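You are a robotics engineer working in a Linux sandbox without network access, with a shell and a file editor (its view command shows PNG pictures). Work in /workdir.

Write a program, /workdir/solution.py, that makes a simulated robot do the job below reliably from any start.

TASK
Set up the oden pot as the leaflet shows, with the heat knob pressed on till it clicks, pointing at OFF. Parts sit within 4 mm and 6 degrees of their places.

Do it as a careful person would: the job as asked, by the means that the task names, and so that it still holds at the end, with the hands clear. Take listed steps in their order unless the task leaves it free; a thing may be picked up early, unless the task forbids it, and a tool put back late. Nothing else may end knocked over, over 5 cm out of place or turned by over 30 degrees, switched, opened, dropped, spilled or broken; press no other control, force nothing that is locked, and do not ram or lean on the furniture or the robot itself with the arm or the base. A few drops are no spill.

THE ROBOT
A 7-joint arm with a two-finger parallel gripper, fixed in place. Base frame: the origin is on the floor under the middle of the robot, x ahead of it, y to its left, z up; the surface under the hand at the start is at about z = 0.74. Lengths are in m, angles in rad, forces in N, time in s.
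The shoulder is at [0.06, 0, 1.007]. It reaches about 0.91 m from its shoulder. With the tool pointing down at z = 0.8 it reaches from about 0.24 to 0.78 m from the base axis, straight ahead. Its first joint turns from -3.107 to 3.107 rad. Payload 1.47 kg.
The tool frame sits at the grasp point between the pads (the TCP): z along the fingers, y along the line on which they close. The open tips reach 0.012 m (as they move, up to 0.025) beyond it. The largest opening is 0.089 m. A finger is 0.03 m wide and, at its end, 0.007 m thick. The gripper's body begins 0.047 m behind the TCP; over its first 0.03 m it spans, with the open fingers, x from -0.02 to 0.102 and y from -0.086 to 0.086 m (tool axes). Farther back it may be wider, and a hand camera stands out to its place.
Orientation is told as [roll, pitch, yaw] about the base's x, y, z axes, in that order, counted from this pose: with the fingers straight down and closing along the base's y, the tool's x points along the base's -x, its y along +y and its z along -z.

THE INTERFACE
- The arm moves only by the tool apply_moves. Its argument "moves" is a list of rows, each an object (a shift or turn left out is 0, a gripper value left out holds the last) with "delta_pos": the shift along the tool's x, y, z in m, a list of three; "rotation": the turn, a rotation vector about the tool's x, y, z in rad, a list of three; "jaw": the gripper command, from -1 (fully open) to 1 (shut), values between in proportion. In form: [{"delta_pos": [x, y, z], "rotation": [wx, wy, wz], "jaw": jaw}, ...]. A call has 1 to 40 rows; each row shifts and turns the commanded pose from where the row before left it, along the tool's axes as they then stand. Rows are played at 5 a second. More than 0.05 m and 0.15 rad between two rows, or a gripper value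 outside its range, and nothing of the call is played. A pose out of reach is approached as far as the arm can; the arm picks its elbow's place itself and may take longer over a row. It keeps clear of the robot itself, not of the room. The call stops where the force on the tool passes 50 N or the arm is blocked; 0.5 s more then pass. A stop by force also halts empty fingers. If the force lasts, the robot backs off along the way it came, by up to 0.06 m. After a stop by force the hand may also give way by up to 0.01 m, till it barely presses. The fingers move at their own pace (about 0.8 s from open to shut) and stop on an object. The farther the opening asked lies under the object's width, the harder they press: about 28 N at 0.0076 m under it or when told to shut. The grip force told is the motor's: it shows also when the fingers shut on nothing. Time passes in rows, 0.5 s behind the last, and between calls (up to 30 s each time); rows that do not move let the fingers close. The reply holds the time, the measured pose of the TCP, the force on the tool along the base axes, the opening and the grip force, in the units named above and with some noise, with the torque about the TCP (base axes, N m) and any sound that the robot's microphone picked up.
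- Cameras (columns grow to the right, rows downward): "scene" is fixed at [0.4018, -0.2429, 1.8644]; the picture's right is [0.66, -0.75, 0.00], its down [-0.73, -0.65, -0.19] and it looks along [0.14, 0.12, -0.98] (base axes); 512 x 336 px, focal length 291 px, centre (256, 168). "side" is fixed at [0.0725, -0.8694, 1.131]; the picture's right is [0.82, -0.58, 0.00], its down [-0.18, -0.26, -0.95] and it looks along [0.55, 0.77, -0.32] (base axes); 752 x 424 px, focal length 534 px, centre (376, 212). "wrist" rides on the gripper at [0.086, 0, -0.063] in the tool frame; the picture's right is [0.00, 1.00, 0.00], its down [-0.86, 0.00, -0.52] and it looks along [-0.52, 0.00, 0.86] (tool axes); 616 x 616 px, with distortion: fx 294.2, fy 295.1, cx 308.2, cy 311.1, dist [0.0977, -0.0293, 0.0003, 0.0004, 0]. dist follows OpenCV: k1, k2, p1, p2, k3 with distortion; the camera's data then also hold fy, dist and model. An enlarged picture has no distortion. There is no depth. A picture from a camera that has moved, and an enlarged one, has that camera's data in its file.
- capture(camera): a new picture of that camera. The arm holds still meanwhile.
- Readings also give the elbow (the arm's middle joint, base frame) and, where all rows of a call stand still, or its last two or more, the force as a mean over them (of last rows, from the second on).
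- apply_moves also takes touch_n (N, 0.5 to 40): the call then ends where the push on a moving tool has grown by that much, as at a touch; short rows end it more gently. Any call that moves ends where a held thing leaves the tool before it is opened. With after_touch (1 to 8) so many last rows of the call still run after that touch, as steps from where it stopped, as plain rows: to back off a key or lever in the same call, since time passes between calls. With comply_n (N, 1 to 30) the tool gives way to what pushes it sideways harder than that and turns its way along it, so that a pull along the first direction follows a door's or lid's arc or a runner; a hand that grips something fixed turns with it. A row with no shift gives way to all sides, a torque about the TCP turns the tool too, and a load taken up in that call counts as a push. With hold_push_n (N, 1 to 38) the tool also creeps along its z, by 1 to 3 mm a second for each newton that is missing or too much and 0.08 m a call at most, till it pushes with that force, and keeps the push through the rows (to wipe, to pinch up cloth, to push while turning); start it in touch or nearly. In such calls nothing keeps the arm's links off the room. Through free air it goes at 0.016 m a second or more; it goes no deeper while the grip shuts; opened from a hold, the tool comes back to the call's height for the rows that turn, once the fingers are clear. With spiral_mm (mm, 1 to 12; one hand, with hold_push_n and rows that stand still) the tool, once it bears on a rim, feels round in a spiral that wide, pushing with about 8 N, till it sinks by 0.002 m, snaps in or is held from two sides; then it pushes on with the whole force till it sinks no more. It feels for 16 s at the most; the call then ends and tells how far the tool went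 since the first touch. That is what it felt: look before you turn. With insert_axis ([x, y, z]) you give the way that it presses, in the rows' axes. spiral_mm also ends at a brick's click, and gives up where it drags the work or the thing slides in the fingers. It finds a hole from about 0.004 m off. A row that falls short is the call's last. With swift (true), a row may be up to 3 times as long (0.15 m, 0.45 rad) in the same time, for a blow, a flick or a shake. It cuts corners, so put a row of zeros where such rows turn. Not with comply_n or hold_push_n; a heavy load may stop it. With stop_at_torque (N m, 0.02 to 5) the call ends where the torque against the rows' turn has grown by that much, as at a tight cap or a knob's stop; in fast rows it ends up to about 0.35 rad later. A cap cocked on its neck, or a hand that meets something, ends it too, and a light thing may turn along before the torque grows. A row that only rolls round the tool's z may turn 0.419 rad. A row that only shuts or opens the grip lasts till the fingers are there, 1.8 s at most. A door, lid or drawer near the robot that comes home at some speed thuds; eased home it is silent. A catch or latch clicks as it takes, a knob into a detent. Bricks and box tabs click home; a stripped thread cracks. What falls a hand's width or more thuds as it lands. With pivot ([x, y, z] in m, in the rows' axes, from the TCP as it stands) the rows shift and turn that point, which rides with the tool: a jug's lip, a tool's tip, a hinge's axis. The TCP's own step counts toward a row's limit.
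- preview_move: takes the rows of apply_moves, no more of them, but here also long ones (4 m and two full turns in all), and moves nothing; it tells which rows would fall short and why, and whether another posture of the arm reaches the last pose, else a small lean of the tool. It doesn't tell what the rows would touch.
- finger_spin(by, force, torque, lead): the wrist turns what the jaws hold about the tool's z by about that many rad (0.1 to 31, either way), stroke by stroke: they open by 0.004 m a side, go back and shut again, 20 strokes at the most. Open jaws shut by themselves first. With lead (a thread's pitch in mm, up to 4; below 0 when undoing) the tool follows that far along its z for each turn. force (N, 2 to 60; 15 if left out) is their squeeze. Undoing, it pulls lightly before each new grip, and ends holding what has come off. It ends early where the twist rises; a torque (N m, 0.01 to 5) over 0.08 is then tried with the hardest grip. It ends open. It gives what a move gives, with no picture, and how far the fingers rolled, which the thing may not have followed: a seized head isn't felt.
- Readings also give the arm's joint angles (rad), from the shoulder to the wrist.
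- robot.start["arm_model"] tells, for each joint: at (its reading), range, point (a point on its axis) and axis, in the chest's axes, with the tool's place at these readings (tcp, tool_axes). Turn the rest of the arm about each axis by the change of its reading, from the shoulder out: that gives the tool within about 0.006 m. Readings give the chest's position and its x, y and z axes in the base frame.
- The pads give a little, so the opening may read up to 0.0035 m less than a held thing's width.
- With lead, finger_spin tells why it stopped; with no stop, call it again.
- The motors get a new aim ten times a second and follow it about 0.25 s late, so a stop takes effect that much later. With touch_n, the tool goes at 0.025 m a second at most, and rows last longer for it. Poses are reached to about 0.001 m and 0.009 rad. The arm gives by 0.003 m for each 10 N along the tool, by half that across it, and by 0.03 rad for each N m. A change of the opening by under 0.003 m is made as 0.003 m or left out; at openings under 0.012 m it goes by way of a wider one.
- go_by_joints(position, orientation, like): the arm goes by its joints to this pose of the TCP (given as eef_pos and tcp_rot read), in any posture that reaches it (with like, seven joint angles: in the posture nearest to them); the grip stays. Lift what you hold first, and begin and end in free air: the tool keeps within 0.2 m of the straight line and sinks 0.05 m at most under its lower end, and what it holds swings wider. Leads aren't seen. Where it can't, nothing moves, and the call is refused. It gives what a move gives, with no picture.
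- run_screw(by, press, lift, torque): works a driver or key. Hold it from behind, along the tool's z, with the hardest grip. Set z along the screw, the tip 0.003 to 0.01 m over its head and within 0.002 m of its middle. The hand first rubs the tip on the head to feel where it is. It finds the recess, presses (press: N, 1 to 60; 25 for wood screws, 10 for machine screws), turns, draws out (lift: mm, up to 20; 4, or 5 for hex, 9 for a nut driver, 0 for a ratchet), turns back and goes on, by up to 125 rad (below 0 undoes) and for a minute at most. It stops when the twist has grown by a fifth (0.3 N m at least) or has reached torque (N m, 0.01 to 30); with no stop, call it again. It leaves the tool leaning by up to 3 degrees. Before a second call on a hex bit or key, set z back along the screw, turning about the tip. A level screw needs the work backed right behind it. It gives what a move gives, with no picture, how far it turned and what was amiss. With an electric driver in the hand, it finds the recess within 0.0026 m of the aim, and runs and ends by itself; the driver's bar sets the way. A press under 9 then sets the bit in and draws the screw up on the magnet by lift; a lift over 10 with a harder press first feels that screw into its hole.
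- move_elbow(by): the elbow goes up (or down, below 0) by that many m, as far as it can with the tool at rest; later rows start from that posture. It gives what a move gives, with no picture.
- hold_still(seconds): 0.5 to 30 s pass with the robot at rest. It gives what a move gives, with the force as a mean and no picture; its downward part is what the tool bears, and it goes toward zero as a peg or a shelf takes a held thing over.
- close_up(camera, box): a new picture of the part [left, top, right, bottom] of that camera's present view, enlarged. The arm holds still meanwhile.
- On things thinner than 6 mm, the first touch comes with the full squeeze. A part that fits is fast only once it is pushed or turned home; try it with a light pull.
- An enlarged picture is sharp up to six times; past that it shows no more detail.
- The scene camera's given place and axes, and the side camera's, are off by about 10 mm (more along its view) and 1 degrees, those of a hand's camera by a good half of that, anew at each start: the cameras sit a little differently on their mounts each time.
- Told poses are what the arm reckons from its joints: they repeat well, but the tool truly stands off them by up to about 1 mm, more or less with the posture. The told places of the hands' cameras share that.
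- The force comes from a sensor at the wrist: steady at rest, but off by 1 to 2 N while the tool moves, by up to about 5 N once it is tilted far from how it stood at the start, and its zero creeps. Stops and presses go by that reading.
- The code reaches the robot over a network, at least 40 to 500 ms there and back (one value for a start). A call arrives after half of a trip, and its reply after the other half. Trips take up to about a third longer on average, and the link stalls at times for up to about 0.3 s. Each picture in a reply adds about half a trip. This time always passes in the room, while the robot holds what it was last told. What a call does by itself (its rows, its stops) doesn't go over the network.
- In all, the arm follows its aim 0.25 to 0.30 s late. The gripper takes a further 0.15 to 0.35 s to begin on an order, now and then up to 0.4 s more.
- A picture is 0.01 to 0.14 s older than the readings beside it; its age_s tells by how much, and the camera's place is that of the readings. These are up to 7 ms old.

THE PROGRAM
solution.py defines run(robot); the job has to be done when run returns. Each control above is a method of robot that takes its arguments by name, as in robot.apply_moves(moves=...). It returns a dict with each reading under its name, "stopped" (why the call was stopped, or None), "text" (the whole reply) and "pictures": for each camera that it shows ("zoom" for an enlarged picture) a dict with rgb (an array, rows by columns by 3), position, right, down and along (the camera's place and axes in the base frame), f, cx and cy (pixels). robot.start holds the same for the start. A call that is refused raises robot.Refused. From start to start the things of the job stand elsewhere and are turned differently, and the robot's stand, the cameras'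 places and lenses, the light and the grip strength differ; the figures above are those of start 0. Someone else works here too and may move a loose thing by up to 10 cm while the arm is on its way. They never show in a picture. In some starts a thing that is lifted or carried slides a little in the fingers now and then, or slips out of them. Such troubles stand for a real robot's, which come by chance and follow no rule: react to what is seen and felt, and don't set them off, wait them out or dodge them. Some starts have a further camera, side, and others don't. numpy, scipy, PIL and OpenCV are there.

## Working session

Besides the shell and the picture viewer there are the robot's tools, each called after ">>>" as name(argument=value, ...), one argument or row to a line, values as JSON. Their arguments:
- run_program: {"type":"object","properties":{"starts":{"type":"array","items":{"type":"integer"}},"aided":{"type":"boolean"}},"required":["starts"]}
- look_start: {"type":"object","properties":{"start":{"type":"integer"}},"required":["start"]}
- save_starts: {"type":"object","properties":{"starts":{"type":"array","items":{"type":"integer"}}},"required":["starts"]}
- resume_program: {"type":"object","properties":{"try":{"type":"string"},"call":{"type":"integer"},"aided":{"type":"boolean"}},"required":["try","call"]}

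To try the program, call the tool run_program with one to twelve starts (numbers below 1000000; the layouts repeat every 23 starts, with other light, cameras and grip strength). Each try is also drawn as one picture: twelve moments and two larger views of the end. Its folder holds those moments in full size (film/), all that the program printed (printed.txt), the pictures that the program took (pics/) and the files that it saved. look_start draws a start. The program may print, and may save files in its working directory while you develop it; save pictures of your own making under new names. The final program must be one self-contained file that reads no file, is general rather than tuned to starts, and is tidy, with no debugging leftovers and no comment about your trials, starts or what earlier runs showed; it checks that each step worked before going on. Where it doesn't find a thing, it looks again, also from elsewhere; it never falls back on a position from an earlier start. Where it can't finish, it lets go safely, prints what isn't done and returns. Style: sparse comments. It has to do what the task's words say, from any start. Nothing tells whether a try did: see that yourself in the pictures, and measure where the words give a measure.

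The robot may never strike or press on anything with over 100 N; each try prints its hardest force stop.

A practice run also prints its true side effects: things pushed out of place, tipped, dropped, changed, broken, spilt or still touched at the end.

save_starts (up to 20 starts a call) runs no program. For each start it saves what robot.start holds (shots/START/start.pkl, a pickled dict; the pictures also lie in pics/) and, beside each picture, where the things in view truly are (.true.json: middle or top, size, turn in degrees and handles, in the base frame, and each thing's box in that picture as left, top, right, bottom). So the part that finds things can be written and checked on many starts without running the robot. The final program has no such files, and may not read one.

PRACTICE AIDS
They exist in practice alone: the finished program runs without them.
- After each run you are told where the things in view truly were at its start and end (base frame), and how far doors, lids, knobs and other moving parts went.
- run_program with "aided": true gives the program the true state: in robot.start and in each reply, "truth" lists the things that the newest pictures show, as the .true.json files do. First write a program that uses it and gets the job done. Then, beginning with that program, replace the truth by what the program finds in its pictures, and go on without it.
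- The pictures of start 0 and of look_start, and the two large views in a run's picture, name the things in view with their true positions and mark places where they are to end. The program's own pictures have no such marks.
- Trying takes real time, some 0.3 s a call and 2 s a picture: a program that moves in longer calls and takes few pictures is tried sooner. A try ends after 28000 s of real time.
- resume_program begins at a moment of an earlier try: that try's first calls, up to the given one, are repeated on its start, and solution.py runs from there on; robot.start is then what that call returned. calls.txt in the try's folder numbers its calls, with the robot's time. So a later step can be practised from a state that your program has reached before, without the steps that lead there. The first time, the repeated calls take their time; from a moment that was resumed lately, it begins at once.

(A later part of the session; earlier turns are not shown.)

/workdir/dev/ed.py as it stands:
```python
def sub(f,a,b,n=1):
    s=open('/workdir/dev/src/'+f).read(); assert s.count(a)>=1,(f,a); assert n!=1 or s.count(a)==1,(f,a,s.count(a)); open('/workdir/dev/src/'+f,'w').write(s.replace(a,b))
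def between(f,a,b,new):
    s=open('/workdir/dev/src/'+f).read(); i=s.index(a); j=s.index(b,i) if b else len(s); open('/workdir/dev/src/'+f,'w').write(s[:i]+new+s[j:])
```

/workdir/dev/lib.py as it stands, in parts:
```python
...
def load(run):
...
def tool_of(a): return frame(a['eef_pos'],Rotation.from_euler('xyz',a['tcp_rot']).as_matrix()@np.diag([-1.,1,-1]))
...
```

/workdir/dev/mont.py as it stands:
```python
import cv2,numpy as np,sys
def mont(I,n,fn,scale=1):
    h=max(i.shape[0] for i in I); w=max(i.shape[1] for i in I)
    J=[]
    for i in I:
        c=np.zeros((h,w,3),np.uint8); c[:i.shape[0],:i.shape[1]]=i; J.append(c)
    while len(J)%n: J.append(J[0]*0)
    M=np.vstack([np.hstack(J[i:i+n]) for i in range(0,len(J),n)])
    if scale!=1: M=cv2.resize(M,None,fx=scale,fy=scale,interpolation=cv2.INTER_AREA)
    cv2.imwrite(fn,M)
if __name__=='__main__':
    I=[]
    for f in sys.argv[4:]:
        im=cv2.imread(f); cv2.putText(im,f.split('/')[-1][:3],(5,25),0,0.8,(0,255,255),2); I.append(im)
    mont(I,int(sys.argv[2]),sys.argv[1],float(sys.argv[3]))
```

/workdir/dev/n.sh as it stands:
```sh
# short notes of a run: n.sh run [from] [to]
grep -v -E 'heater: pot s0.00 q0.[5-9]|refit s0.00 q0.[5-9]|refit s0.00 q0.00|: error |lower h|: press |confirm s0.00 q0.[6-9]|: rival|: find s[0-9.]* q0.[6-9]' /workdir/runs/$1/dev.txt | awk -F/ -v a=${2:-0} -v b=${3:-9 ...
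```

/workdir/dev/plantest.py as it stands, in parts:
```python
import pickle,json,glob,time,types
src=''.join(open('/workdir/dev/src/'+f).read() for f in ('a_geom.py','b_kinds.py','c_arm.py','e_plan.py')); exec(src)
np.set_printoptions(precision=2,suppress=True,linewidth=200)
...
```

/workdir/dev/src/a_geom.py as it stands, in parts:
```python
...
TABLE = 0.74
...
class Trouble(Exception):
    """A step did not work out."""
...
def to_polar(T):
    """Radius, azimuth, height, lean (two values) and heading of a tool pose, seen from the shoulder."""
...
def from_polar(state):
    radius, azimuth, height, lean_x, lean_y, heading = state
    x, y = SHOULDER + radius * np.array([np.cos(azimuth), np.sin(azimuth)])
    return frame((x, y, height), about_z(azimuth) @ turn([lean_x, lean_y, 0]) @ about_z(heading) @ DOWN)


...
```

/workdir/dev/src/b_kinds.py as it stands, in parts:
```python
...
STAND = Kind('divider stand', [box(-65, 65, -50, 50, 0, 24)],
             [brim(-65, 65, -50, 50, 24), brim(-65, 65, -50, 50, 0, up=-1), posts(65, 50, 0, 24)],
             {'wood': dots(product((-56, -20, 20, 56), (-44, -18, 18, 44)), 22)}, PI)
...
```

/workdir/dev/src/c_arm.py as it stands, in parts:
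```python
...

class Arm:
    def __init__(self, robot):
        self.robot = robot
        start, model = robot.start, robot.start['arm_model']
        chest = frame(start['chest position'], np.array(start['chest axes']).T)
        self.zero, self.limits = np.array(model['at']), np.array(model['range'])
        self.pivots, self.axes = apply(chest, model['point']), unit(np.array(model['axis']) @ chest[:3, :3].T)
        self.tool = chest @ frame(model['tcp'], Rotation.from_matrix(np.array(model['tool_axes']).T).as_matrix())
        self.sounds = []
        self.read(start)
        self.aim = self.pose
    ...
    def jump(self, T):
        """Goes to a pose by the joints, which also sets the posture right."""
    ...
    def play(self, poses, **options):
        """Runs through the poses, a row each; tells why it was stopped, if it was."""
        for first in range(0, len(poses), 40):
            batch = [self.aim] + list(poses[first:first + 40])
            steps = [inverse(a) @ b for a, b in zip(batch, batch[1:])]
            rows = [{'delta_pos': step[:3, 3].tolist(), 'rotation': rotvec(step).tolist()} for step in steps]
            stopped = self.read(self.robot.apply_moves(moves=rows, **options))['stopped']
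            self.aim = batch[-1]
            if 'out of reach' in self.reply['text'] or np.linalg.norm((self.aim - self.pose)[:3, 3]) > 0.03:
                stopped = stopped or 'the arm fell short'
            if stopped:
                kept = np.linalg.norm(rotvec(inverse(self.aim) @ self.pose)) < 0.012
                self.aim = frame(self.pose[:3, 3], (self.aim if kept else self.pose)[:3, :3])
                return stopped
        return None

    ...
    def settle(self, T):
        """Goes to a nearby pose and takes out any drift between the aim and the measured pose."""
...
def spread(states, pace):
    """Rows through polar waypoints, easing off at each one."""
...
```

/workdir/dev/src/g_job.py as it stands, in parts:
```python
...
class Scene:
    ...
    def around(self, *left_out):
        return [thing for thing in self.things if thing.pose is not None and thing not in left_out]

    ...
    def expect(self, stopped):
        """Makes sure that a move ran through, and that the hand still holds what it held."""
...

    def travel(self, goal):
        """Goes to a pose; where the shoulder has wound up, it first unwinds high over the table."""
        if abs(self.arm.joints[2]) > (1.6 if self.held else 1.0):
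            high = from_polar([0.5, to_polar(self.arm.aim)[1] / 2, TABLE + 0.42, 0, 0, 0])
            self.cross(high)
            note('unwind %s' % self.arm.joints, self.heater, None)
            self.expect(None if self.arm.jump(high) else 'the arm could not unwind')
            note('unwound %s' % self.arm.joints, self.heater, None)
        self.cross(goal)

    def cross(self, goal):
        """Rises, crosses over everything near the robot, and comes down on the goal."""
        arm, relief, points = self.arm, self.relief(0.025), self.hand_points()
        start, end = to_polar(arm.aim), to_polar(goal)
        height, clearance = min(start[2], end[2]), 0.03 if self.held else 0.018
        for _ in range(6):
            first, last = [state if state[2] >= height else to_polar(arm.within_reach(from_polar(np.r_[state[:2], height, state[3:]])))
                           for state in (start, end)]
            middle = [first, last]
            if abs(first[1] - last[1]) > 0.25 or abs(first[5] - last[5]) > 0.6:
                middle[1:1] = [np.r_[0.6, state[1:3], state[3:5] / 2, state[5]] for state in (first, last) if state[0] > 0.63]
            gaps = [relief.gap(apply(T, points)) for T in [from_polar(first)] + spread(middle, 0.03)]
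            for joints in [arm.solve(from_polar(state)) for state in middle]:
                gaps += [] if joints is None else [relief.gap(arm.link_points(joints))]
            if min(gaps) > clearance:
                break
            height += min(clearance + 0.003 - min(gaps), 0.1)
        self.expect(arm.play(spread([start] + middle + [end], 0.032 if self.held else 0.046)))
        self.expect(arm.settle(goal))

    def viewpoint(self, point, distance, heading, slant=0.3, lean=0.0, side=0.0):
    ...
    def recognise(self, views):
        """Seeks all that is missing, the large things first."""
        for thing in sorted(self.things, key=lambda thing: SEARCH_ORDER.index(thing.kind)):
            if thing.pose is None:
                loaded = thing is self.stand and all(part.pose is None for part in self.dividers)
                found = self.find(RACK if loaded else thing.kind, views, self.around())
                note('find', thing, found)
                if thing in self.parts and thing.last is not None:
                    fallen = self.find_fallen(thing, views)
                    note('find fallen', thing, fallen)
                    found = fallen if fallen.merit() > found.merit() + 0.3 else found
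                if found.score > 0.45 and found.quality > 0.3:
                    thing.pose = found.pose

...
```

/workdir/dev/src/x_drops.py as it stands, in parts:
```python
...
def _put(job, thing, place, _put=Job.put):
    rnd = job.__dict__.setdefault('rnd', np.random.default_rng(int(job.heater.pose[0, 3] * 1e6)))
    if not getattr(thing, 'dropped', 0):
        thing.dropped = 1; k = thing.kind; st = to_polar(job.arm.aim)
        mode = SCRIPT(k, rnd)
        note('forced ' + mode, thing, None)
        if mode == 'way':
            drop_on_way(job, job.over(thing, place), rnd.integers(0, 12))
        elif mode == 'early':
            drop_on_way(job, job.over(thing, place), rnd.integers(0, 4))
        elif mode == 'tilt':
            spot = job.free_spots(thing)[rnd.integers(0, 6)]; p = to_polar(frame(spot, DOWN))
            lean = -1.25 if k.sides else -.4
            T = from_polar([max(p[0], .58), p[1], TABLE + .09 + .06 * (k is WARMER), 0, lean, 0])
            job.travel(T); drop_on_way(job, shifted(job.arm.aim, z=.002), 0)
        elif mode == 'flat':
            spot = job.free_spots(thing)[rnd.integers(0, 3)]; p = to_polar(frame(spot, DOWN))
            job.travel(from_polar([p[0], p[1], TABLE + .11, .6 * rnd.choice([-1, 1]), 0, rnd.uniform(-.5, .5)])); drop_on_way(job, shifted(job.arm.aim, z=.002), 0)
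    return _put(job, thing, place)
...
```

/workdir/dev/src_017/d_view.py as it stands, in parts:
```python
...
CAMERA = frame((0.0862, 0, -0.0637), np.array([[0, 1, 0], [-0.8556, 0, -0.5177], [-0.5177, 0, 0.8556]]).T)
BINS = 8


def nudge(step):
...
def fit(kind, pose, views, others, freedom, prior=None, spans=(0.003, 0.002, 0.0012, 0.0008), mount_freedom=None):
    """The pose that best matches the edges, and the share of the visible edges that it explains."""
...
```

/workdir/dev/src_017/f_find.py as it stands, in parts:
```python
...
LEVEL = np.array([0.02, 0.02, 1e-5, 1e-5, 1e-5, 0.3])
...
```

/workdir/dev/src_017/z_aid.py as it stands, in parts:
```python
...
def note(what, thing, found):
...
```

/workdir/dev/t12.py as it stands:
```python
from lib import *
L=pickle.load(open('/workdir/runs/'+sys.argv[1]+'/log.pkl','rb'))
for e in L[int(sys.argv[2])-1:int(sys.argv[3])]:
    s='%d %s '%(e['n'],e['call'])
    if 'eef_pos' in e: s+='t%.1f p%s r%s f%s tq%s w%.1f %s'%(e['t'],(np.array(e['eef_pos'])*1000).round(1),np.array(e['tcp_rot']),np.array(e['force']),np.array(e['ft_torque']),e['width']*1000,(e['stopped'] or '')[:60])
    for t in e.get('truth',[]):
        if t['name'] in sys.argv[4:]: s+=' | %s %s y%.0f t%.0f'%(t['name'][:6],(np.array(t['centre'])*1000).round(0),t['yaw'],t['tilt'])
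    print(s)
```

```bash
cd /workdir; sh dev/n.sh 019_start14 130 700 | grep -v -E 'check free 0.[6-9]|measure s|lowered h -?[01]\.|forced none|unw|hold q0.[6-9]' | cut -c1-150
```

```text
141/37 long divider: find fallen s2.27 q0.61 err [0.3 0.7 0.2] y-0.0 t0/0
146/39 long divider: final [ 0. 0. 1.57 30. 3. 18. 0. 0. 0. ] [0.67 0.49 0.81 0. 0. 0.94] -> [ 0.45 0.17 0.82 0. 0. -0.13]
173/46 short divider: final [-42. 0. 1.57 30. 3. 18. 0. 0. 0. ] [0.67 0.57 0.81 0. 0. 0.85] -> [0.42 0.28 0.82 0. 0. 1.33]
183/47 short divider: forced early
184/47 short divider: TROUBLE forced drop
195/50 short divider: find fallen s2.09 q0.71 err [0.9 0.6 0.5] y-0.2 t0/0
199/52 short divider: final [42. 0. 1.57 30. 3. 18. 0. 0. 0. ] [0.62 0.48 0.81 0. 0. 0.95] -> [0.41 0.08 0.82 0. 0. 1.53]
235/63 short divider: measure free s2.12 q0.76 moved [ 0.2 -6. -0. ] err [ 0.2 0.5 -0.5] y0.1 t0/0
240/65 short divider: final [-42. 0. 1.57 30. 3. 18. 0. 0. 0. ] [0.64 0.61 0.81 0. 0. 0.82] -> [0.49 0.24 0.82 0. 0. 1.36]
249/66 short divider: forced early
250/66 short divider: TROUBLE forced drop
262/68 short divider: TROUBLE the arm fell short
280/71 short divider: find s0.36 q0.37 err [15.4 -3.3 12.2] y-0.4 t10/90 <<<
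280/71 short divider: find fallen s2.52 q0.80 err [1.3 0.6 0.5] y-0.3 t90/90
292/77 short divider: measure free s2.77 q0.61 moved [-0.6 0.2 -0. ] err [0.7 0.8 0.5] y-0.3 t90/90
292/77 short divider: fetch [ 0. 0. 1.57 27.7 56. 68. 0. 2. -1.57] [ 0.65 0.51 0.79 0. -0. 0.81] -> [0.54 0.06 0.86 0. 0. 0.46]
321/84 short divider: measure free s2.56 q0.64 moved [-2. -0.4 0.7] err [0.6 0.9 0.5] y0.6 t90/90
321/84 short divider: fetch [ 0. 0. 1.57 27.7 56. 68. 0. 2. -1.57] [0.54 0.06 0.86 0. 0. 0.46] -> [0.54 0.06 0.86 0. 0. 0.46]
352/91 short divider: measure free s2.49 q0.62 moved [0.3 0.2 1.1] err [0.6 0.5 0.5] y-0.3 t90/90
352/91 short divider: final [42. 0. 1.57 30. 3. 18. 0. 0. 0. ] [0.58 0.03 0.84 1.57 0.13 0.08] -> [ 0.49 0.22 0.83 0.39 -0.08 1.38]
376/97 tofu basket: final [ 0. 0. 1.57 36. 4. 22. 0. 0. 0. ] [ 0.52 -0.72 0.8 -0. -0. -0.37] -> [ 0.38 0.29 0.83 0. 0. -0.26]
385/98 tofu basket: forced tilt
388/98 tofu basket: TROUBLE forced drop
400/101 tofu basket: find s-0.14 q0.45 err [ 16.5 -14.3 0.5] y-89.6 t0/90 <<<
400/101 tofu basket: find fallen s1.79 q0.69 err [ 1.5 1.6 -0. ] y2.1 t90/90
416/107 tofu basket: measure free s1.28 q0.60 moved [-1.7 -1.2 0. ] err [0. 0.6 0. ] y1.5 t90/90
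416/107 tofu basket: fetch [ 0. 0. 1.57 36. 4. 45. 0.6 0.5 0. ] [ 0.55 -0.79 0.78 0.19 -0.67 -0.04] -> [ 0.5 -0.84 0.8 -0.05 0.9 0.05]
433/108 tofu basket: lowered h 2.6
447/114 tofu basket: measure free s3.10 q0.71 moved [ 2.1 -0.4 -2.6] err [1.6 0.1 0.5] y0.3 t0/0
447/114 tofu basket: final [ 0. 0. 1.57 36. 4. 22. 0. 0. 0. ] [ 0.48 -0.84 0.8 -0. -0. 0.06] -> [ 0.38 0.29 0.83 0. 0. -0.26]
476/121 pierced lid: final [ 0. 0. 1.57 17. 12. 35. 0. 0. 0. ] [ 0.42 -0.41 0.78 -0. 0. -1.52] -> [ 0.5 0.15 0.87 0. 0. -0.12]
505/128 plain lid: final [ 0. 0. 1.57 17. 12. 35. 0. 0. 0. ] [ 0.7 -0.28 0.78 -0. -0. -1.29] -> [ 0.39 0.19 0.87 0. 0. -0.15]
520/130 oden heater: pot q0.00 moved [0. 0. 0.] err [1.1 1.6 0. ] y-0.1 t0/0
536/135 sake warmer: final [ 0. 0. nan 101. 49. 68. 0. 0. 0.] [ 0.72 0.31 0.87 -0. -0.1 -0. ] -> [ 0.51 0.07 0.89 -0.01 -0.1 -0.11]
545/136 sake warmer: forced tilt
549/136 sake warmer: TROUBLE forced drop
 !! 550 apply_moves thud None
560/139 sake warmer: find s0.14 q0.34 err [ 900.8 -767.1 777.5] y-0.0 t0/90 <<<
560/139 sake warmer: find fallen s0.20 q0.34 err [ 609.4 -380.6 737. ] y-0.0 t99/90 <<<
576/143 sake warmer: find s-0.11 q0.45 err [ 935.1 -776.6 777.5] y-0.0 t0/90 <<<
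576/143 sake warmer: find fallen s0.07 q0.46 err [ 861.5 -681.7 826.8] y0.0 t135/90 <<<
586/146 sake warmer: find s-0.25 q0.45 err [ 949.8 -580. 777.5] y-0.0 t0/90 <<<
586/146 sake warmer: find fallen s0.18 q0.57 err [ 600.8 -389.6 732.1] y0.0 t88/90 <<<
597/149 sake warmer: find s-0.05 q0.31 err [ 936.2 -767.2 777.5] y0.0 t0/90 <<<
597/149 sake warmer: find fallen s0.35 q0.56 err [ 912.9 -702.5 925.8] y0.0 t114/90 <<<
609/152 sake warmer: find s0.24 q0.39 err [ 870.6 -728.8 777.5] y0.0 t0/90 <<<
609/152 sake warmer: find fallen s0.29 q0.50 err [ 940.2 -469.2 958.6] y-0.0 t22/90 <<<
```

```bash
cd /workdir && sh dev/n.sh 019_start15 100 700 | grep -v -E 'check free 0.[6-9]|measure s|lowered h -?[01]\.|forced|unw|hold q0.[6-9]|: find s' | cut -c1-150
```

```text
104/30 inner pan: final [ 0. 78.6 1.57 48. 3. 25. 0. 0. 0. ] [ 0.46 1. 0.81 -0. -0. 0.95] -> [ 0.48 0.35 0.84 0. 0. -0.69]
133/37 long divider: final [ 0. 0. 1.57 30. 3. 18. 0. 0. 0. ] [0.7 0.64 0.8 0.02 0.03 0.9 ] -> [ 0.44 0.22 0.82 0. 0. -0.55]
137/38 long divider: confirm q0.48 moved [-0.4 -0.3 0. ] err [-0.6 0.8 0. ] y0.3 t4/4
157/41 long divider: find fallen s2.37 q0.57 err [-0.4 0.6 0.4] y0.1 t0/0
161/43 long divider: final [-20. 0. 1.57 30. 3. 18. 0. 0. 0. ] [0.71 0.66 0.8 0. 0. 0.88] -> [ 0.46 0.19 0.82 0. 0. -0.52]
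188/50 short divider: final [-42. 0. 1.57 30. 3. 18. 0. 0. 0. ] [0.68 0.75 0.8 0. 0. 0.78] -> [0.43 0.34 0.82 0. 0. 0.9 ]
192/51 short divider: confirm q0.53 moved [-0.4 -0.1 0. ] err [-0.7 1.3 -0.1] y0.1 t4/4
209/54 short divider: find fallen s2.01 q0.77 err [5.7 0.9 0.9] y0.3 t14/0 <<<
213/56 short divider: final [-42. 0. 1.57 30. 3. 18. 0. 0. 0. ] [0.67 0.75 0.81 0. 0. 0.79] -> [0.43 0.34 0.82 0. 0. 0.9 ]
242/63 divider stand: gone
252/66 short divider: final [-42. 0. 1.57 30. 3. 18. 0. 0. 0. ] [0.7 0.72 0.8 0. 0. 0.82] -> [0.49 0.25 0.82 0. 0. 0.99]
256/67 short divider: confirm q0.55 moved [-0.4 -0.2 0. ] err [-1.1 0.9 -0.4] y0.3 t4/4
273/70 short divider: find fallen s2.21 q0.65 err [-0.7 0.5 -0.3] y-0.1 t0/0
277/72 short divider: final [42. 0. 1.57 30. 3. 18. 0. 0. 0. ] [0.71 0.74 0.8 0. 0. 0.8 ] -> [0.49 0.25 0.82 0. 0. 0.99]
306/79 tofu basket: final [ 0. 0. 1.57 36. 4. 22. 0. 0. 0. ] [ 0.71 -0.55 0.8 -0. 0. 0.26] -> [ 0.4 0.39 0.83 0. 0. -0.73]
333/83 tofu basket: find fallen s2.67 q0.72 err [ 0.6 0.9 -1.7] y-0.3 t60/59
345/89 tofu basket: measure free s2.15 q0.68 moved [-0.4 -0.1 0.5] err [ 0.6 0.8 -0.8] y-0.2 t59/59
345/89 tofu basket: fetch [ 0. 0. 1.57 36. 4. 22. 0. 0. 0. ] [ 0.67 -0.73 0.81 -0.09 -0.42 -0.2 ] -> [ 0.61 -0.68 0.81 0.47 0.38 -0.9 ]
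364/92 tofu basket: final [ 0. 0. 1.57 36. 4. 22. 0. 0. 0. ] [ 0.6 -0.66 0.8 -0. 0. -0.91] -> [ 0.4 0.39 0.83 0. 0. -0.73]
400/103 tofu basket: measure free s3.29 q0.84 moved [ 0.2 0.4 -0.8] err [-0.6 0.8 0. ] y-0.3 t0/0
414/109 tofu basket: measure free s3.30 q0.82 moved [0.2 0. 0.7] err [-0.6 0.9 0.7] y-0.2 t1/0
414/109 tofu basket: final [ 0. 0. 1.57 36. 4. 22. 0. 0. 0. ] [ 0.41 0.39 0.83 -0. -0.01 -0.73] -> [ 0.4 0.39 0.83 0. 0. -0.73]
442/116 pierced lid: final [ 0. 0. 1.57 17. 12. 35. 0. 0. 0. ] [ 0.43 -0.39 0.78 0. 0. -2.09] -> [ 0.49 0.16 0.87 0. 0. -0.49]
469/123 plain lid: final [-15. 0. 1.57 17. 12. 35. 0. 0. 0. ] [ 0.63 -0.34 0.78 -0. -0. 0.38] -> [ 0.38 0.31 0.87 0. 0. -0.64]
482/125 oden heater: pot q0.00 moved [0. 0. 0.] err [0.2 1.3 0. ] y-0.3 t0/0
482/125 inner pan: refit q0.31 moved [ 0.2 0.7 -0. ] err [ 0.1 1.2 -0. ] y0.0 t0/0
505/132 sake warmer: final [ 0. 0. nan 101. 49. 68. 0. 0. 0.] [ 0.75 -0.22 0.87 0.05 -0.19 0.26] -> [ 0.48 0.07 0.89 -0.04 -0.2 -0.2 ]
531/136 sake warmer: find fallen s1.64 q0.83 err [-0. 1. -0.5] y0.0 t90/90
543/142 sake warmer: measure free s1.65 q0.80 moved [0.1 0.2 0.1] err [ 0. 1.1 -0.3] y0.0 t90/90
543/142 sake warmer: fetch [ 0. 0. nan 101. 49. 68. 0. 0. 0.] [ 0.58 -0.29 0.78 -0.01 -0.37 -0.04] -> [ 0.57 -0.28 0.86 -1.16 0.31 1.31]
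562/145 sake warmer: final [ 0. 0. nan 101. 49. 68. 0. 0. 0.] [ 0.57 -0.3 0.86 0. 0. 0. ] -> [0.48 0.07 0.89 0. 0. 0.04]
574/147 inner pan: refit q0.32 moved [-0.6 -0.9 -0. ] err [-0.4 -0.9 -0. ] y0.0 t0/0
588/152 mustard pot: final [ 0. 0. nan 15. 46. 66. 0. 0. 0.] [ 0.79 -0.5 0.78 -0. -0.4 0. ] -> [ 0.29 0.38 0.85 -0.27 -0.3 -0.73]
613/156 mustard pot: find fallen s1.69 q0.78 err [-0. 0.6 -0. ] y0.0 t90/90
626/162 mustard pot: measure free s1.40 q0.58 moved [0.1 0.1 0.2] err [-0. 0.5 0.2] y-0.0 t90/90
626/162 mustard pot: fetch [ 0. 0. nan 15. 46. 66. 0. 0. 0.] [ 0.64 -0.48 0.77 -0.24 -0.84 -0.12] -> [ 0.63 -0.46 0.78 -0.65 0.25 1.2 ]
646/165 mustard pot: final [ 0. 0. nan 15. 46. 66. 0. 0. 0.] [ 0.63 -0.48 0.78 -0. -0. -0.26] -> [ 0.29 0.36 0.85 0. 0. -0.53]
```

```bash
cd /workdir/dev && cat > t13.py <<'E'
# when did things move (truth) + short rows
from lib import *
L=pickle.load(open('/workdir/runs/'+sys.argv[1]+'/log.pkl','rb')); last={}
for e in L:
    for k in e:
        if k.startswith('out of'): print(e['n'],e[k],e['joint angles'],to_polar(tool_of(e)))
    for t in e.get('truth',[]):
        if t['name'] in sys.argv[2:]:
            c=np.array(t['centre'])*1000
            if t['name'] not in last or np.abs(c-last[t['name']]).max()>1.1: print(e['n'],e['call'],t['name'],c,t['yaw'],t['tilt']); last[t['name']]=c
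E
python t13.py 019_start14 'divider stand' 'oden heater'; python t12.py 019_start14 200 214 | sed -E 's/ tq\[[^]]*\]//; s/ +/ /g' | cut -c1-150;  python t12.py 019_start14 256 263 | sed -E 's/ tq\[[^]]*\]//; s/ +/ /g' | cut -c1-150; grep -E '^(19|2[0-4])[0-9]/' ../runs/019_start14/dev.txt | cut -c1-130 | grep -v -E 'pot|refit|error'
```

```text
1 go_by_joints oden heater [467.  70. 781.] -178.0 0
10 apply_moves divider stand [617. 321. 752.] -98.0 0
262 row 1 (row 1: joint 1 at its end (1 is at the shoulder); short by 0.005 m and 0.017 rad) [3.058, -1.002, -1.655, 1.134, -1.018, 1.728, -0.979] [ 0.62  0.62  1.01  0.   -0.01  1.44]
549 apply_moves divider stand [619. 314. 752.] -96.0 0
200 apply_moves t362.8 p[584.9 334.3 894. ] r[0. 0. 3.] f[-0.4 0. 0.1] w17.8 
201 apply_moves t366.4 p[613.8 287.3 856.3] r[ 0. -0. -1.71] f[ 0.2 0.2 -0.1] w17.8 
202 apply_moves t367.3 p[613.8 287.5 856.6] r[ 0. -0. -1.71] f[ 0.3 0. -0.2] w17.8 
203 capture 
204 apply_moves t369.2 p[613.8 287.5 856.6] r[ 0. -0. -1.71] f[ 0.2 0.2 -0.1] w17.8 
205 apply_moves t371.9 p[613.1 287.1 806.9] r[ 0. -0. -1.71] f[0.1 0.2 0.2] w17.8 
206 apply_moves t372.9 p[613.3 287.3 805.2] r[ 0. -0. -1.71] f[ 0.3 0.3 -0.1] w17.8 
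207 apply_moves t374.4 p[613.2 287.2 805.1] r[ 0. -0. -1.71] f[-0.3 0.2 -0.2] w3.0 
208 apply_moves t375.7 p[613.6 287.5 820.3] r[ 0. -0. -1.71] f[ 0. 0. -0.9] w3.0 
209 apply_moves t380.3 p[465.5 30.1 911.5] r[ 0. -0. -1.54] f[-0.2 -0.5 -0.4] w3.0 
210 apply_moves t381.2 p[465.5 30.2 911.2] r[ 0. -0. -1.54] f[-0.3 -0.2 -0.6] w3.0 
211 capture 
212 apply_moves t382.6 p[464.8 29.7 911.1] r[ 0. -0. -1.54] f[ 0.2 -0.3 -0.8] w3.0 
213 hold_still t383.7 p[464.9 29.7 911.2] r[ 0. -0. -1.54] f[ 0.2 -0.2 -0.7] w3.0 
214 apply_moves t388.4 p[465.4 29.7 823.1] r[ 0. -0. -1.54] f[-0.5 0.2 0.3] w3.0 stopped in row 12: the force on the tool changed by as much 
256 capture 
257 apply_moves t456.7 p[462.5 252. 991.6] r[ 0. 0.46 -2.58] f[-0.1 0.2 -0.4] w88.8 
258 apply_moves t457.6 p[462.8 252.1 991.7] r[ 0. 0.46 -2.58] f[-0.3 0. -0.4] w88.8 
259 capture 
260 apply_moves t462.2 p[ 566. 359. 1010.8] r[ 0.01 0.01 -1.09] f[-0.2 0.2 -0.6] w88.8 
261 apply_moves t463.3 p[ 565.7 359.1 1011. ] r[ 0.01 0.01 -1.09] f[-0.2 0.1 -0.4] w88.8 
262 apply_moves t464.2 p[ 565.7 359.1 1011. ] r[ 0.01 0.01 -1.09] f[-0.2 0.1 -0.5] w88.8 
263 apply_moves t465.2 p[ 565.7 359.1 1011. ] r[ 0.01 0.01 -1.09] f[-0.3 0.2 -0.4] w88.8 
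195/50 short divider: find s2.07 q0.70 err [0.9 0.7 0.3] y-0.2 t0/0
195/50 short divider: find fallen s2.09 q0.71 err [0.9 0.6 0.5] y-0.2 t0/0
199/52 short divider: measure s1.54 q0.91 moved [-0.4 -0.1  0.1] err [0.7 0.5 0.5] y-0.3 t0/0
199/52 short divider: final [42.    0.    1.57 30.    3.   18.    0.    0.    0.  ] [0.62 0.48 0.81 0.   0.   0.95] -> [0.41 0.08 
203/53 short divider: confirm s0.00 q0.62 moved [-0.3 -0.1  0. ] err [0.4 0.4 0.5] y-0.3 t0/0
203/53 short divider: rival s0.82 q0.66 moved [-0.2 -0.2 -0. ] err [0.4 0.4 0.5] y-0.2 t0/0
214/54 short divider: lowered h 0.8
222/57 short divider: check free 0.92 s0.00 q0.84 moved [ 0.   6.9 -0.7] err [ 0.1  6.5 -0.5] y0.0 t0/0 <<<
235/63 short divider: measure free s2.12 q0.76 moved [ 0.2 -6.  -0. ] err [ 0.2  0.5 -0.5] y0.1 t0/0
240/65 short divider: measure s1.37 q0.88 moved [ 5.   0.3 -0.6] err [0.5 0.8 0.1] y-0.1 t4/4
240/65 short divider: final [-42.     0.     1.57  30.     3.    18.     0.     0.     0.  ] [0.64 0.61 0.81 0.   0.   0.82] -> [0
244/66 short divider: confirm s0.00 q0.93 moved [-0.4 -0.4  0. ] err [0.1 0.4 0.1] y-0.0 t4/4
249/66 short divider: forced early
```

```bash
cd /workdir/dev && grep -E 'stand|^(3[89][0-9]|4[0-4][0-9])/.*basket' ../runs/019_start15/dev.txt | cut -c1-150; python t13.py 019_start15 'divider stand' 'oden heater'; grep -c gone ../runs/01[789]*/dev.txt; python -c "
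import pickle
L=pickle.load(open('/workdir/runs/019_start14/log.pkl','rb'))
for e in L[248:268]:
    if 'eef_pos' in e: print(e['n'],e['eef_pos'],e['joint angles'])
"
```

```text
36/14 divider stand: find s2.05 q0.78 err [4.3 0.5 0. ] y0.3 t0/0
242/63 divider stand: gone
252/66 divider stand: find s3.98 q0.88 err [-0.6  0.9 -0. ] y0.3 t0/0
387/97 tofu basket: check free 0.68 s0.00 q0.54 moved [-2.6 -1.6 -0.8] err [-3.3 -1.1  0. ] y0.0 t0/0 <<<
400/103 tofu basket: measure free s3.29 q0.84 moved [ 0.2  0.4 -0.8] err [-0.6  0.8  0. ] y-0.3 t0/0
400/103 tofu basket: error [-1.81 -2.15  0.  ] -0.3
414/109 tofu basket: measure free s3.30 q0.82 moved [0.2 0.  0.7] err [-0.6  0.9  0.7] y-0.2 t1/0
414/109 tofu basket: error [-2.03 -2.24  0.73] -0.1
414/109 tofu basket: final [ 0.    0.    1.57 36.    4.   22.    0.    0.    0.  ] [ 0.41  0.39  0.83 -0.   -0.01 -0.73] -> [ 0.4   0.39  0.83  0.    
418/110 tofu basket: confirm s0.00 q0.78 moved [ 0.5 -0.  -0.1] err [-0.1  0.8  0.6] y-0.0 t1/0
429/111 tofu basket: lowered h 1.1
437/114 tofu basket: check free 0.83 s0.00 q0.79 moved [ 0.8  0.4 -1.1] err [-0.4  1.   0. ] y0.2 t0/0
437/114 tofu basket: error [-0.57  0.47 -0.  ] 0.2
1 go_by_joints oden heater [459. 102. 781.] 161.0 0
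10 apply_moves divider stand [589. 418. 752.] -92.0 0
261 apply_moves divider stand [587. 418. 752.] -92.0 0
../runs/017_start11/dev.txt:0
../runs/017_start12/dev.txt:0
../runs/017_start13/dev.txt:0
../runs/017_start6/dev.txt:0
../runs/018_start12/dev.txt:0
../runs/018_start3/dev.txt:0
../runs/019_start14/dev.txt:0
../runs/019_start15/dev.txt:1
249 [0.5871, 0.368, 0.8197] [0.951, 0.81, -0.489, 1.381, 0.405, 1.052, -1.037]
250 [0.5879, 0.3684, 0.9214] [0.932, 0.705, -0.499, 1.248, 0.332, 1.271, -0.99]
251 [0.5879, 0.3683, 0.9216] [0.932, 0.705, -0.499, 1.248, 0.332, 1.271, -0.99]
252 [0.5879, 0.3683, 0.9215] [0.932, 0.705, -0.499, 1.248, 0.332, 1.271, -0.99]
253 [0.606, 0.2966, 1.0112] [1.051, 0.723, -0.949, 1.145, 0.565, 1.534, 1.15]
254 [0.6058, 0.2968, 1.0115] [1.051, 0.721, -0.949, 1.145, 0.565, 1.534, 1.148]
255 [0.6049, 0.2959, 1.0114] [1.066, 0.709, -0.956, 1.173, 0.564, 1.517, 1.154]
257 [0.4625, 0.252, 0.9916] [1.497, -0.445, -0.888, 2.402, -0.616, 0.641, 0.449]
258 [0.4628, 0.2521, 0.9917] [1.499, -0.445, -0.89, 2.4, -0.614, 0.641, 0.449]
260 [0.566, 0.359, 1.0108] [3.058, -1.004, -1.655, 1.134, -1.018, 1.728, -0.981]
261 [0.5657, 0.3591, 1.011] [3.058, -1.002, -1.655, 1.134, -1.018, 1.728, -0.979]
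262 [0.5657, 0.3591, 1.011] [3.058, -1.002, -1.655, 1.134, -1.018, 1.728, -0.979]
263 [0.5657, 0.3591, 1.011] [3.058, -1.002, -1.655, 1.134, -1.018, 1.728, -0.979]
264 [0.5657, 0.3591, 1.011] [3.058, -1.002, -1.655, 1.134, -1.018, 1.728, -0.979]
265 [0.5348, 0.1513, 1.1584] [2.384, -0.583, -1.504, 1.293, -0.6, 1.834, 0.414]
266 [0.5348, 0.1513, 1.1584] [2.386, -0.583, -1.506, 1.292, -0.6, 1.836, 0.412]
267 [0.5367, 0.1515, 1.1599] [2.4, -0.581, -1.515, 1.281, -0.609, 1.84, 0.401]
268 [0.5363, 0.1515, 1.1599] [0.316, 0.14, -0.007, 1.312, -0.003, 1.689, 0.0]
```

```bash
cd /workdir/dev && python - <<'E'
from ed import *
between('g_job.py',"    def travel(self, goal):","    def cross(self",'''    def travel(self, goal):
        """Goes to a pose, with a second try if a joint comes to its end on the way."""
        if abs(self.arm.joints[2]) > (1.3 if self.held else 0.9):
            self.unwind()
        if self.cross(goal):
            self.unwind()
            self.expect(self.cross(goal))

    def unwind(self):
        """Brings the elbow back up, with the hand high over the table."""
        high = from_polar([0.5, to_polar(self.arm.aim)[1] / 2, TABLE + 0.42, 0, 0, 0])
        self.cross(high)
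        note('unwind %s' % self.arm.joints, self.heater, None)
        if self.arm.pose[2, 3] < TABLE + 0.25 or not self.arm.jump(high):
            raise Trouble('the arm could not unwind')
        self.expect(None)

''')
sub('g_job.py','''and comes down on the goal."""''','''and comes down on the goal. Tells if it fell short."""''')
sub('g_job.py',"""        self.expect(arm.play(spread([start] + middle + [end], 0.032 if self.held else 0.046)))
        self.expect(arm.settle(goal))
""","""        stopped = arm.play(spread([start] + middle + [end], 0.032 if self.held else 0.046)) or arm.settle(goal)
        self.expect(None if stopped == FELL_SHORT else stopped)
        return stopped
""")
sub('c_arm.py',"stopped or 'the arm fell short'","stopped or FELL_SHORT")
sub('c_arm.py',"""

class Arm:""","""FELL_SHORT = 'the arm fell short'


class Arm:""")
sub('g_job.py',"""                note('find', thing, found)
""","""                if loaded:
                    found = found._replace(pose=fit(STAND, found.pose, views, self.around(), (found.pose, LEVEL / 4), spans=WIDE)[0])
                note('find', thing, found)
""")
sub('d_view.py',"BINS = 8\n","BINS = 8\nWIDE = (0.007, 0.005, 0.003, 0.002, 0.001)\n")
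E
cat src/x_drops.py > src/x1.py; cat >> src/x1.py <<'E'
def SCRIPT(k, rnd):
    return 'way' if rnd.random() < .7 else 'none'
E
sed -i 's/rnd.integers(0, 12))/rnd.integers(2, 20))/' src/x1.py; sh build.sh x1.py
```

```text
(no output)
```

>>> run_program(
  starts=[16,17,18,19],
  aided=true,
)

```text
start 16: the program ran to its end; ended at 1276 s after 641 calls; force stops 0; side effects: none; picture: runs/020_start16/film.png
truly, at the start (base frame, m): oden heater middle [0.487, -0.079, 0.781], turned 20.0 degrees; inner pan middle [0.465, 0.318, 0.775], turned -175.0 degrees; long divider middle [0.766, 0.186, 0.778], turned -83.0 degrees; short divider middle [0.695, 0.177, 0.778], turned -83.0 degrees; short divider middle [0.731, 0.181, 0.778], turned -83.0 degrees; tofu basket middle [0.452, -0.464, 0.768], turned 55.0 degrees; pierced lid middle [0.412, -0.33, 0.758], turned -91.0 degrees; plain lid middle [0.652, -0.347, 0.758], turned 88.0 degrees; sake warmer middle [0.715, -0.226, 0.802], turned 167.0 degrees; mustard pot middle [0.802, -0.349, 0.767], turned 56.0 degrees; heat knob middle [0.556, -0.446, 0.75], turned -148.0 degrees; divider stand middle [0.729, 0.181, 0.752], turned -83.0 degrees
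truly, at the end (base frame, m): oden heater middle [0.487, -0.079, 0.781], turned 20.0 degrees; inner pan middle [0.459, -0.089, 0.799], turned -160.0 degrees; long divider middle [0.363, -0.051, 0.835], turned -115.0 degrees; short divider middle [0.695, 0.177, 0.778], turned -83.0 degrees; short divider middle [0.731, 0.181, 0.778], turned -83.0 degrees; tofu basket middle [0.452, -0.464, 0.768], turned 55.0 degrees; pierced lid middle [0.412, -0.33, 0.758], turned -91.0 degrees; plain lid middle [0.652, -0.347, 0.758], turned 88.0 degrees; sake warmer middle [0.715, -0.226, 0.802], turned 167.0 degrees; mustard pot middle [0.802, -0.349, 0.767], turned 56.0 degrees; heat knob middle [0.614, -0.081, 0.821], turned 19.0 degrees; divider stand middle [0.729, 0.181, 0.752], turned -83.0 degrees
real 958 cpu 186 calls 641 MB 565; 312/75 long divider: TROUBLE the arm fell short; 332/81 long divider: TROUBLE the arm fell short; 352/87 long divider: TROUBLE the arm fell short; 374/93 long divider: TROUBLE the arm fell short; 397/99 long divider: TROUBLE the arm fell short; 416/105 long divider: TROUBLE the arm fell short; 437/111 long divider: TROUBLE the arm fell short; 457/117 long divider: TROUBLE the arm fell short

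start 17: the program ran to its end; ended at 1093 s after 505 calls; force stops 0; side effects: oden long was dropped, not set down; oden pan was dropped, not set down; oden short0 was dropped, not set down; picture: runs/020_start17/film.png
truly, at the start (base frame, m): oden heater middle [0.539, 0.024, 0.781], turned -170.0 degrees; inner pan middle [0.407, 0.355, 0.775], turned 79.0 degrees; long divider middle [0.725, 0.29, 0.778], turned -75.0 degrees; short divider middle [0.656, 0.271, 0.778], turned -75.0 degrees; short divider middle [0.691, 0.28, 0.778], turned -75.0 degrees; tofu basket middle [0.678, -0.506, 0.768], turned -157.0 degrees; pierced lid middle [0.341, -0.259, 0.758], turned 96.0 degrees; plain lid middle [0.656, -0.281, 0.758], turned 9.0 degrees; sake warmer middle [0.709, -0.141, 0.802], turned -81.0 degrees; mustard pot middle [0.509, -0.429, 0.767], turned 141.0 degrees; heat knob middle [0.327, -0.384, 0.75], turned 75.0 degrees; divider stand middle [0.689, 0.28, 0.752], turned -75.0 degrees
truly, at the end (base frame, m): oden heater middle [0.539, 0.024, 0.781], turned -170.0 degrees; inner pan middle [0.57, 0.029, 0.799], turned 10.0 degrees; long divider middle [0.569, 0.03, 0.796], turned -170.0 degrees; short divider middle [0.534, 0.024, 0.796], turned 100.0 degrees; short divider middle [0.622, 0.22, 0.741], turned -75.0 degrees; tofu basket middle [0.678, -0.506, 0.768], turned -157.0 degrees; pierced lid middle [0.341, -0.259, 0.758], turned 96.0 degrees; plain lid middle [0.656, -0.281, 0.758], turned 9.0 degrees; sake warmer middle [0.709, -0.141, 0.802], turned -81.0 degrees; mustard pot middle [0.509, -0.429, 0.767], turned 141.0 degrees; heat knob middle [0.414, 0.047, 0.821], turned -170.0 degrees; divider stand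 middle [0.689, 0.28, 0.752], turned -75.0 degrees; leaflet middle [0.932, -0.099, 0.873], turned -95.0 degrees
real 817 cpu 148 calls 505 MB 493; not done (the hand cannot get at it where it lies): short di

start 18: the program ran to its end; ended at 1888 s after 1021 calls; force stops 0; side effects: oden plain was dropped, not set down; oden basket was dropped, not set down; oden warmer was dropped, not set down; picture: runs/020_start18/film.png
truly, at the start (base frame, m): oden heater middle [0.521, -0.135, 0.781], turned -89.0 degrees; inner pan middle [0.381, 0.223, 0.775], turned -137.0 degrees; long divider middle [0.755, 0.029, 0.778], turned -108.0 degrees; short divider middle [0.686, 0.051, 0.778], turned -108.0 degrees; short divider middle [0.72, 0.04, 0.778], turned -108.0 degrees; tofu basket middle [0.564, -0.647, 0.768], turned 52.0 degrees; pierced lid middle [0.39, -0.418, 0.758], turned 39.0 degrees; plain lid middle [0.78, -0.437, 0.758], turned -78.0 degrees; sake warmer middle [0.695, -0.199, 0.802], turned 127.0 degrees; mustard pot middle [0.648, -0.576, 0.767], turned -176.0 degrees; heat knob middle [0.531, -0.494, 0.75], turned 17.0 degrees
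truly, at the end (base frame, m): oden heater middle [0.52, -0.135, 0.781], turned -89.0 degrees; inner pan middle [0.52, -0.103, 0.799], turned 91.0 degrees; long divider middle [0.52, -0.103, 0.796], turned 91.0 degrees; short divider middle [0.52, -0.139, 0.796], turned -179.0 degrees; short divider middle [0.519, -0.066, 0.796], turned -179.0 degrees; tofu basket middle [0.483, -0.177, 0.796], turned 91.0 degrees; pierced lid middle [0.519, -0.048, 0.847], turned -90.0 degrees; plain lid middle [0.521, -0.16, 0.847], turned -89.0 degrees; sake warmer middle [0.56, -0.033, 0.83], turned 123.0 degrees; mustard pot middle [0.564, -0.254, 0.837], turned 174.0 degrees; heat knob middle [0.477, -0.254, 0.821], turned -90.0 degrees; divider stand middle [0.724, 0.061, 0.752], turned -109.0 degrees
real 1493 cpu 267 calls 1021 MB 588; 521/134 short divider: TROUBLE it slipped out of the fingers

start 19: the program ran to its end; ended at 1428 s after 733 calls; force stops 0; side effects: none; picture: runs/020_start19/film.png
truly, at the start (base frame, m): oden heater middle [0.422, 0.094, 0.781], turned -140.0 degrees; inner pan middle [0.416, 0.428, 0.775], turned -126.0 degrees; long divider middle [0.743, 0.23, 0.778], turned -111.0 degrees; short divider middle [0.675, 0.256, 0.778], turned -111.0 degrees; short divider middle [0.709, 0.243, 0.778], turned -111.0 degrees; tofu basket middle [0.678, -0.044, 0.768], turned 157.0 degrees; pierced lid middle [0.438, -0.264, 0.758], turned -42.0 degrees; plain lid middle [0.636, -0.213, 0.758], turned 10.0 degrees; sake warmer middle [0.683, 0.067, 0.802], turned -161.0 degrees; mustard pot middle [0.757, -0.37, 0.767], turned -97.0 degrees; heat knob middle [0.624, -0.369, 0.75], turned 20.0 degrees
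truly, at the end (base frame, m): oden heater middle [0.422, 0.094, 0.781], turned -140.0 degrees; inner pan middle [0.448, 0.114, 0.799], turned -140.0 degrees; long divider middle [0.448, 0.114, 0.796], turned -140.0 degrees; short divider middle [0.626, 0.135, 0.753], turned -79.0 degrees; short divider middle [0.42, 0.09, 0.796], turned 131.0 degrees; tofu basket middle [0.678, -0.044, 0.768], turned 157.0 degrees; pierced lid middle [0.438, -0.264, 0.758], turned -42.0 degrees; plain lid middle [0.636, -0.213, 0.758], turned 10.0 degrees; sake warmer middle [0.69, 0.068, 0.802], turned -164.0 degrees; mustard pot middle [0.757, -0.37, 0.767], turned -97.0 degrees; heat knob middle [0.302, 0.052, 0.821], turned -143.0 degrees; divider stand middle [0.709, 0.243, 0.752], turned -110.0 degrees; leaflet middle [0.92, 0.078, 0.873], turned -88.0 degrees
real 1253 cpu 363 calls 733 MB 517; not done (the short divider would not go into its place): sh
```

```bash
cd /workdir && sh dev/n.sh 020_start16 270 335 | grep -v -E 'check free 0.[6-9]|measure s|lowered h -?[01]\.|forced none|hold q0.[6-9]' | cut -c1-170; cd dev; python t13.py 020_start16 | head -8 | cut -c1-250; cd ..; echo; sh dev/n.sh 020_start17 440 700 | cut -c1-170; echo; sh dev/n.sh 020_start19 270 480 | grep -v -E 'check free 0.[6-9]|lowered h -?[01]\.|forced none|hold q0.[6-9]|unw' | cut -c1-170
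```

```text
274/68 long divider: measure free s2.45 q0.65 moved [10.2 3.6 0. ] err [-0.4 2. 0.5] y0.5 t90/90
274/68 long divider: fetch [45. 0. 1.57 27.7 56. 68. 0. 2. 1.57] [0.58 0.45 0.76 0. 0. 1.57] -> [ 0.32 -0.03 0.86 0. -0. 1.16]
306/75 long divider: measure free s2.43 q0.61 moved [-0.4 0.4 0.9] err [0. 2.3 0.5] y-0.3 t90/90
306/75 long divider: final [45. 0. 1.57 30. 3. 18. 0. 0. 0. ] [ 0.3 0.01 0.84 -0.69 -1.41 1.12] -> [ 0.45 -0.16 0.82 0. 0. 0.51]
310/75 oden heater: unwind [ 2.09 -0.54 -1.57 1.29 -0.56 1.82 0.37]
312/75 long divider: TROUBLE the arm fell short
325/81 long divider: measure free s2.28 q0.61 moved [-0.1 -0.3 -0. ] err [-0. 2.1 0.5] y-0.3 t90/90
325/81 long divider: final [45. 0. 1.57 30. 3. 18. 0. 0. 0. ] [ 0.3 0.01 0.84 -0.69 -1.41 1.12] -> [ 0.45 -0.16 0.82 0. 0. 0.51]
330/81 oden heater: unwind [ 2.11 -0.61 -1.5 1.26 -0.63 1.86 0.42]
332/81 long divider: TROUBLE the arm fell short
308 row 9 (row 9: joint 4 at its end (1 is at the shoulder); short by 0.006 m and 0.087 rad) [1.028, -1.478, -0.604, 3.161, -1.379, 1.468, -0.126] [ 0.28  0.01  0.92 -0.37 -0.67  1.25]
312 row 18 (row 18: joint 4 at its end (1 is at the shoulder); short by 0.016 m and 0.087 rad) [0.33, -0.97, 0.164, 3.163, -1.566, 0.709, 0.862] [ 0.32  0.07  0.95 -0.58 -1.06  0.74]
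327 row 9 (row 9: joint 4 at its end (1 is at the shoulder); short by 0.006 m and 0.087 rad) [1.073, -1.52, -0.63, 3.163, -1.401, 1.527, -0.129] [ 0.28  0.01  0.92 -0.37 -0.68  1.25]
332 row 18 (row 18: joint 4 at its end (1 is at the shoulder); short by 0.016 m and 0.087 rad) [0.326, -0.965, 0.166, 3.159, -1.573, 0.707, 0.871] [ 0.32  0.07  0.95 -0.58 -1.06  0.74]
347 row 9 (row 9: joint 4 at its end (1 is at the shoulder); short by 0.006 m and 0.087 rad) [1.152, -1.574, -0.668, 3.161, -1.442, 1.623, -0.106] [ 0.28  0.01  0.92 -0.37 -0.68  1.25]
352 row 18 (row 18: joint 4 at its end (1 is at the shoulder); short by 0.016 m and 0.087 rad) [0.316, -0.972, 0.166, 3.164, -1.583, 0.691, 0.873] [ 0.32  0.07  0.95 -0.58 -1.06  0.75]
369 row 9 (row 9: joint 4 at its end (1 is at the shoulder); short by 0.006 m and 0.087 rad) [1.119, -1.557, -0.656, 3.161, -1.422, 1.587, -0.112] [ 0.27  0.01  0.92 -0.37 -0.67  1.24]
374 row 18 (row 18: joint 4 at its end (1 is at the shoulder); short by 0.016 m and 0.087 rad) [0.33, -0.969, 0.152, 3.163, -1.58, 0.705, 0.867] [ 0.32  0.07  0.95 -0.58 -1.06  0.74]

441/117 short divider: measure s1.64 q0.78 moved [-1.1 -0.1 0.1] err [-1.2 0.1 -0.1] y0.4 t4/4
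441/117 short divider: final [-42. 0. 1.57 30. 3. 18. 0. 0. 0. ] [0.69 0.48 0.8 0. 0. 1.36] -> [ 0.55 -0.01 0.82 0. 0. -1.38]
451/118 short divider: forced way
452/118 short divider: TROUBLE forced drop
460/119 oden heater: unwind [ 0.96 0.21 -0.94 1.31 0.17 1.7 -0.12]
467/121 short divider: find s-0.16 q0.41 err [99.6 67. 35.7] y0.5 t17/90 <<<
467/121 short divider: find fallen s2.81 q0.86 err [-0.8 -0.8 0.5] y0.1 t90/90
479/127 short divider: measure free s2.67 q0.64 moved [-0.1 0.3 0. ] err [-0.8 -0.6 0.5] y0.2 t90/90
479/127 short divider: push [ 0.01 -0.02 0. ] from [ 0.63 0.56 0.77 0. 0. -1.87]
503/133 short divider: measure free s2.71 q0.64 moved [-0.3 -0.7 0. ] err [-0.6 -0.1 0.5] y0.1 t90/90

272/67 short divider: measure s1.38 q0.67 moved [-1.3 -0.3 0.1] err [ 0.3 -0.4 0. ] y0.3 t4/4
272/67 short divider: final [-28. 0. 1.57 30. 3. 18. 0. 0. 0. ] [0.69 0.42 0.8 0. 0. 0.79] -> [ 0.45 0.26 0.82 0. 0. -1.13]
278/68 short divider: confirm q0.51 moved [-0. -1. 0.] err [ 0.3 -1.4 0.1] y0.3 t4/4
284/68 short divider: forced way
285/68 short divider: TROUBLE forced drop
297/71 short divider: find s-0.28 q0.24 err [40.8 90.3 22. ] y-32.7 t4/121 <<<
297/71 short divider: find fallen s1.80 q0.71 err [ 2. -0.8 0.4] y1.1 t122/121
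312/77 short divider: measure free s2.04 q0.65 moved [-0.7 -0.2 -1.4] err [ 2.1 -1. 0.5] y0.1 t119/121
312/77 short divider: push [ 0. -0.02 0. ] from [ 0.6 0.39 0.79 -0.03 -0.2 -0.22]
333/83 short divider: measure free s2.35 q0.71 moved [-3.4 19.2 -0.1] err [ 1.4 -0.2 1.8] y1.6 t118/119
333/83 short divider: push [ 0. -0.02 0. ] from [ 0.6 0.39 0.79 -0.03 -0.2 -0.21]
356/89 short divider: measure free s2.28 q0.72 moved [-3.6 19.4 -0. ] err [ 1.5 -0.4 2.1] y2.6 t117/119
356/89 short divider: push [ 0. -0.02 0. ] from [ 0.6 0.39 0.79 -0.03 -0.2 -0.21]
381/95 short divider: measure free s2.27 q0.72 moved [-3.9 19.4 -1. ] err [ 1.3 -0.5 1.6] y1.6 t116/119
381/95 short divider: push [ 0. -0.02 0. ] from [ 0.6 0.39 0.79 -0.03 -0.2 -0.21]
403/101 short divider: measure free s2.28 q0.71 moved [-3.5 19.7 -0.3] err [ 1.6 -0.4 2.6] y1.7 t115/118
403/101 short divider: push [ 0. -0.02 0. ] from [ 0.6 0.39 0.79 -0.03 -0.2 -0.2 ]
424/107 short divider: measure free s2.33 q0.72 moved [-3.7 19.7 -0.4] err [ 1.7 -0.4 2.3] y1.5 t115/118
424/107 short divider: push [ 0. -0.02 0. ] from [ 0.6 0.39 0.79 -0.03 -0.2 -0.2 ]
446/113 short divider: measure free s2.47 q0.73 moved [-3.9 19.6 -0.5] err [ 1.7 -0.4 1.9] y1.1 t115/117
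446/113 short divider: push [ 0. -0.02 0. ] from [ 0.6 0.39 0.79 -0.03 -0.2 -0.2 ]
469/119 short divider: measure free s2.47 q0.71 moved [-3.7 19.5 0.4] err [ 1.7 -0.5 2.2] y1.2 t115/117
469/119 short divider: push [ 0. -0.02 0. ] from [ 0.6 0.39 0.79 -0.03 -0.2 -0.2 ]
```

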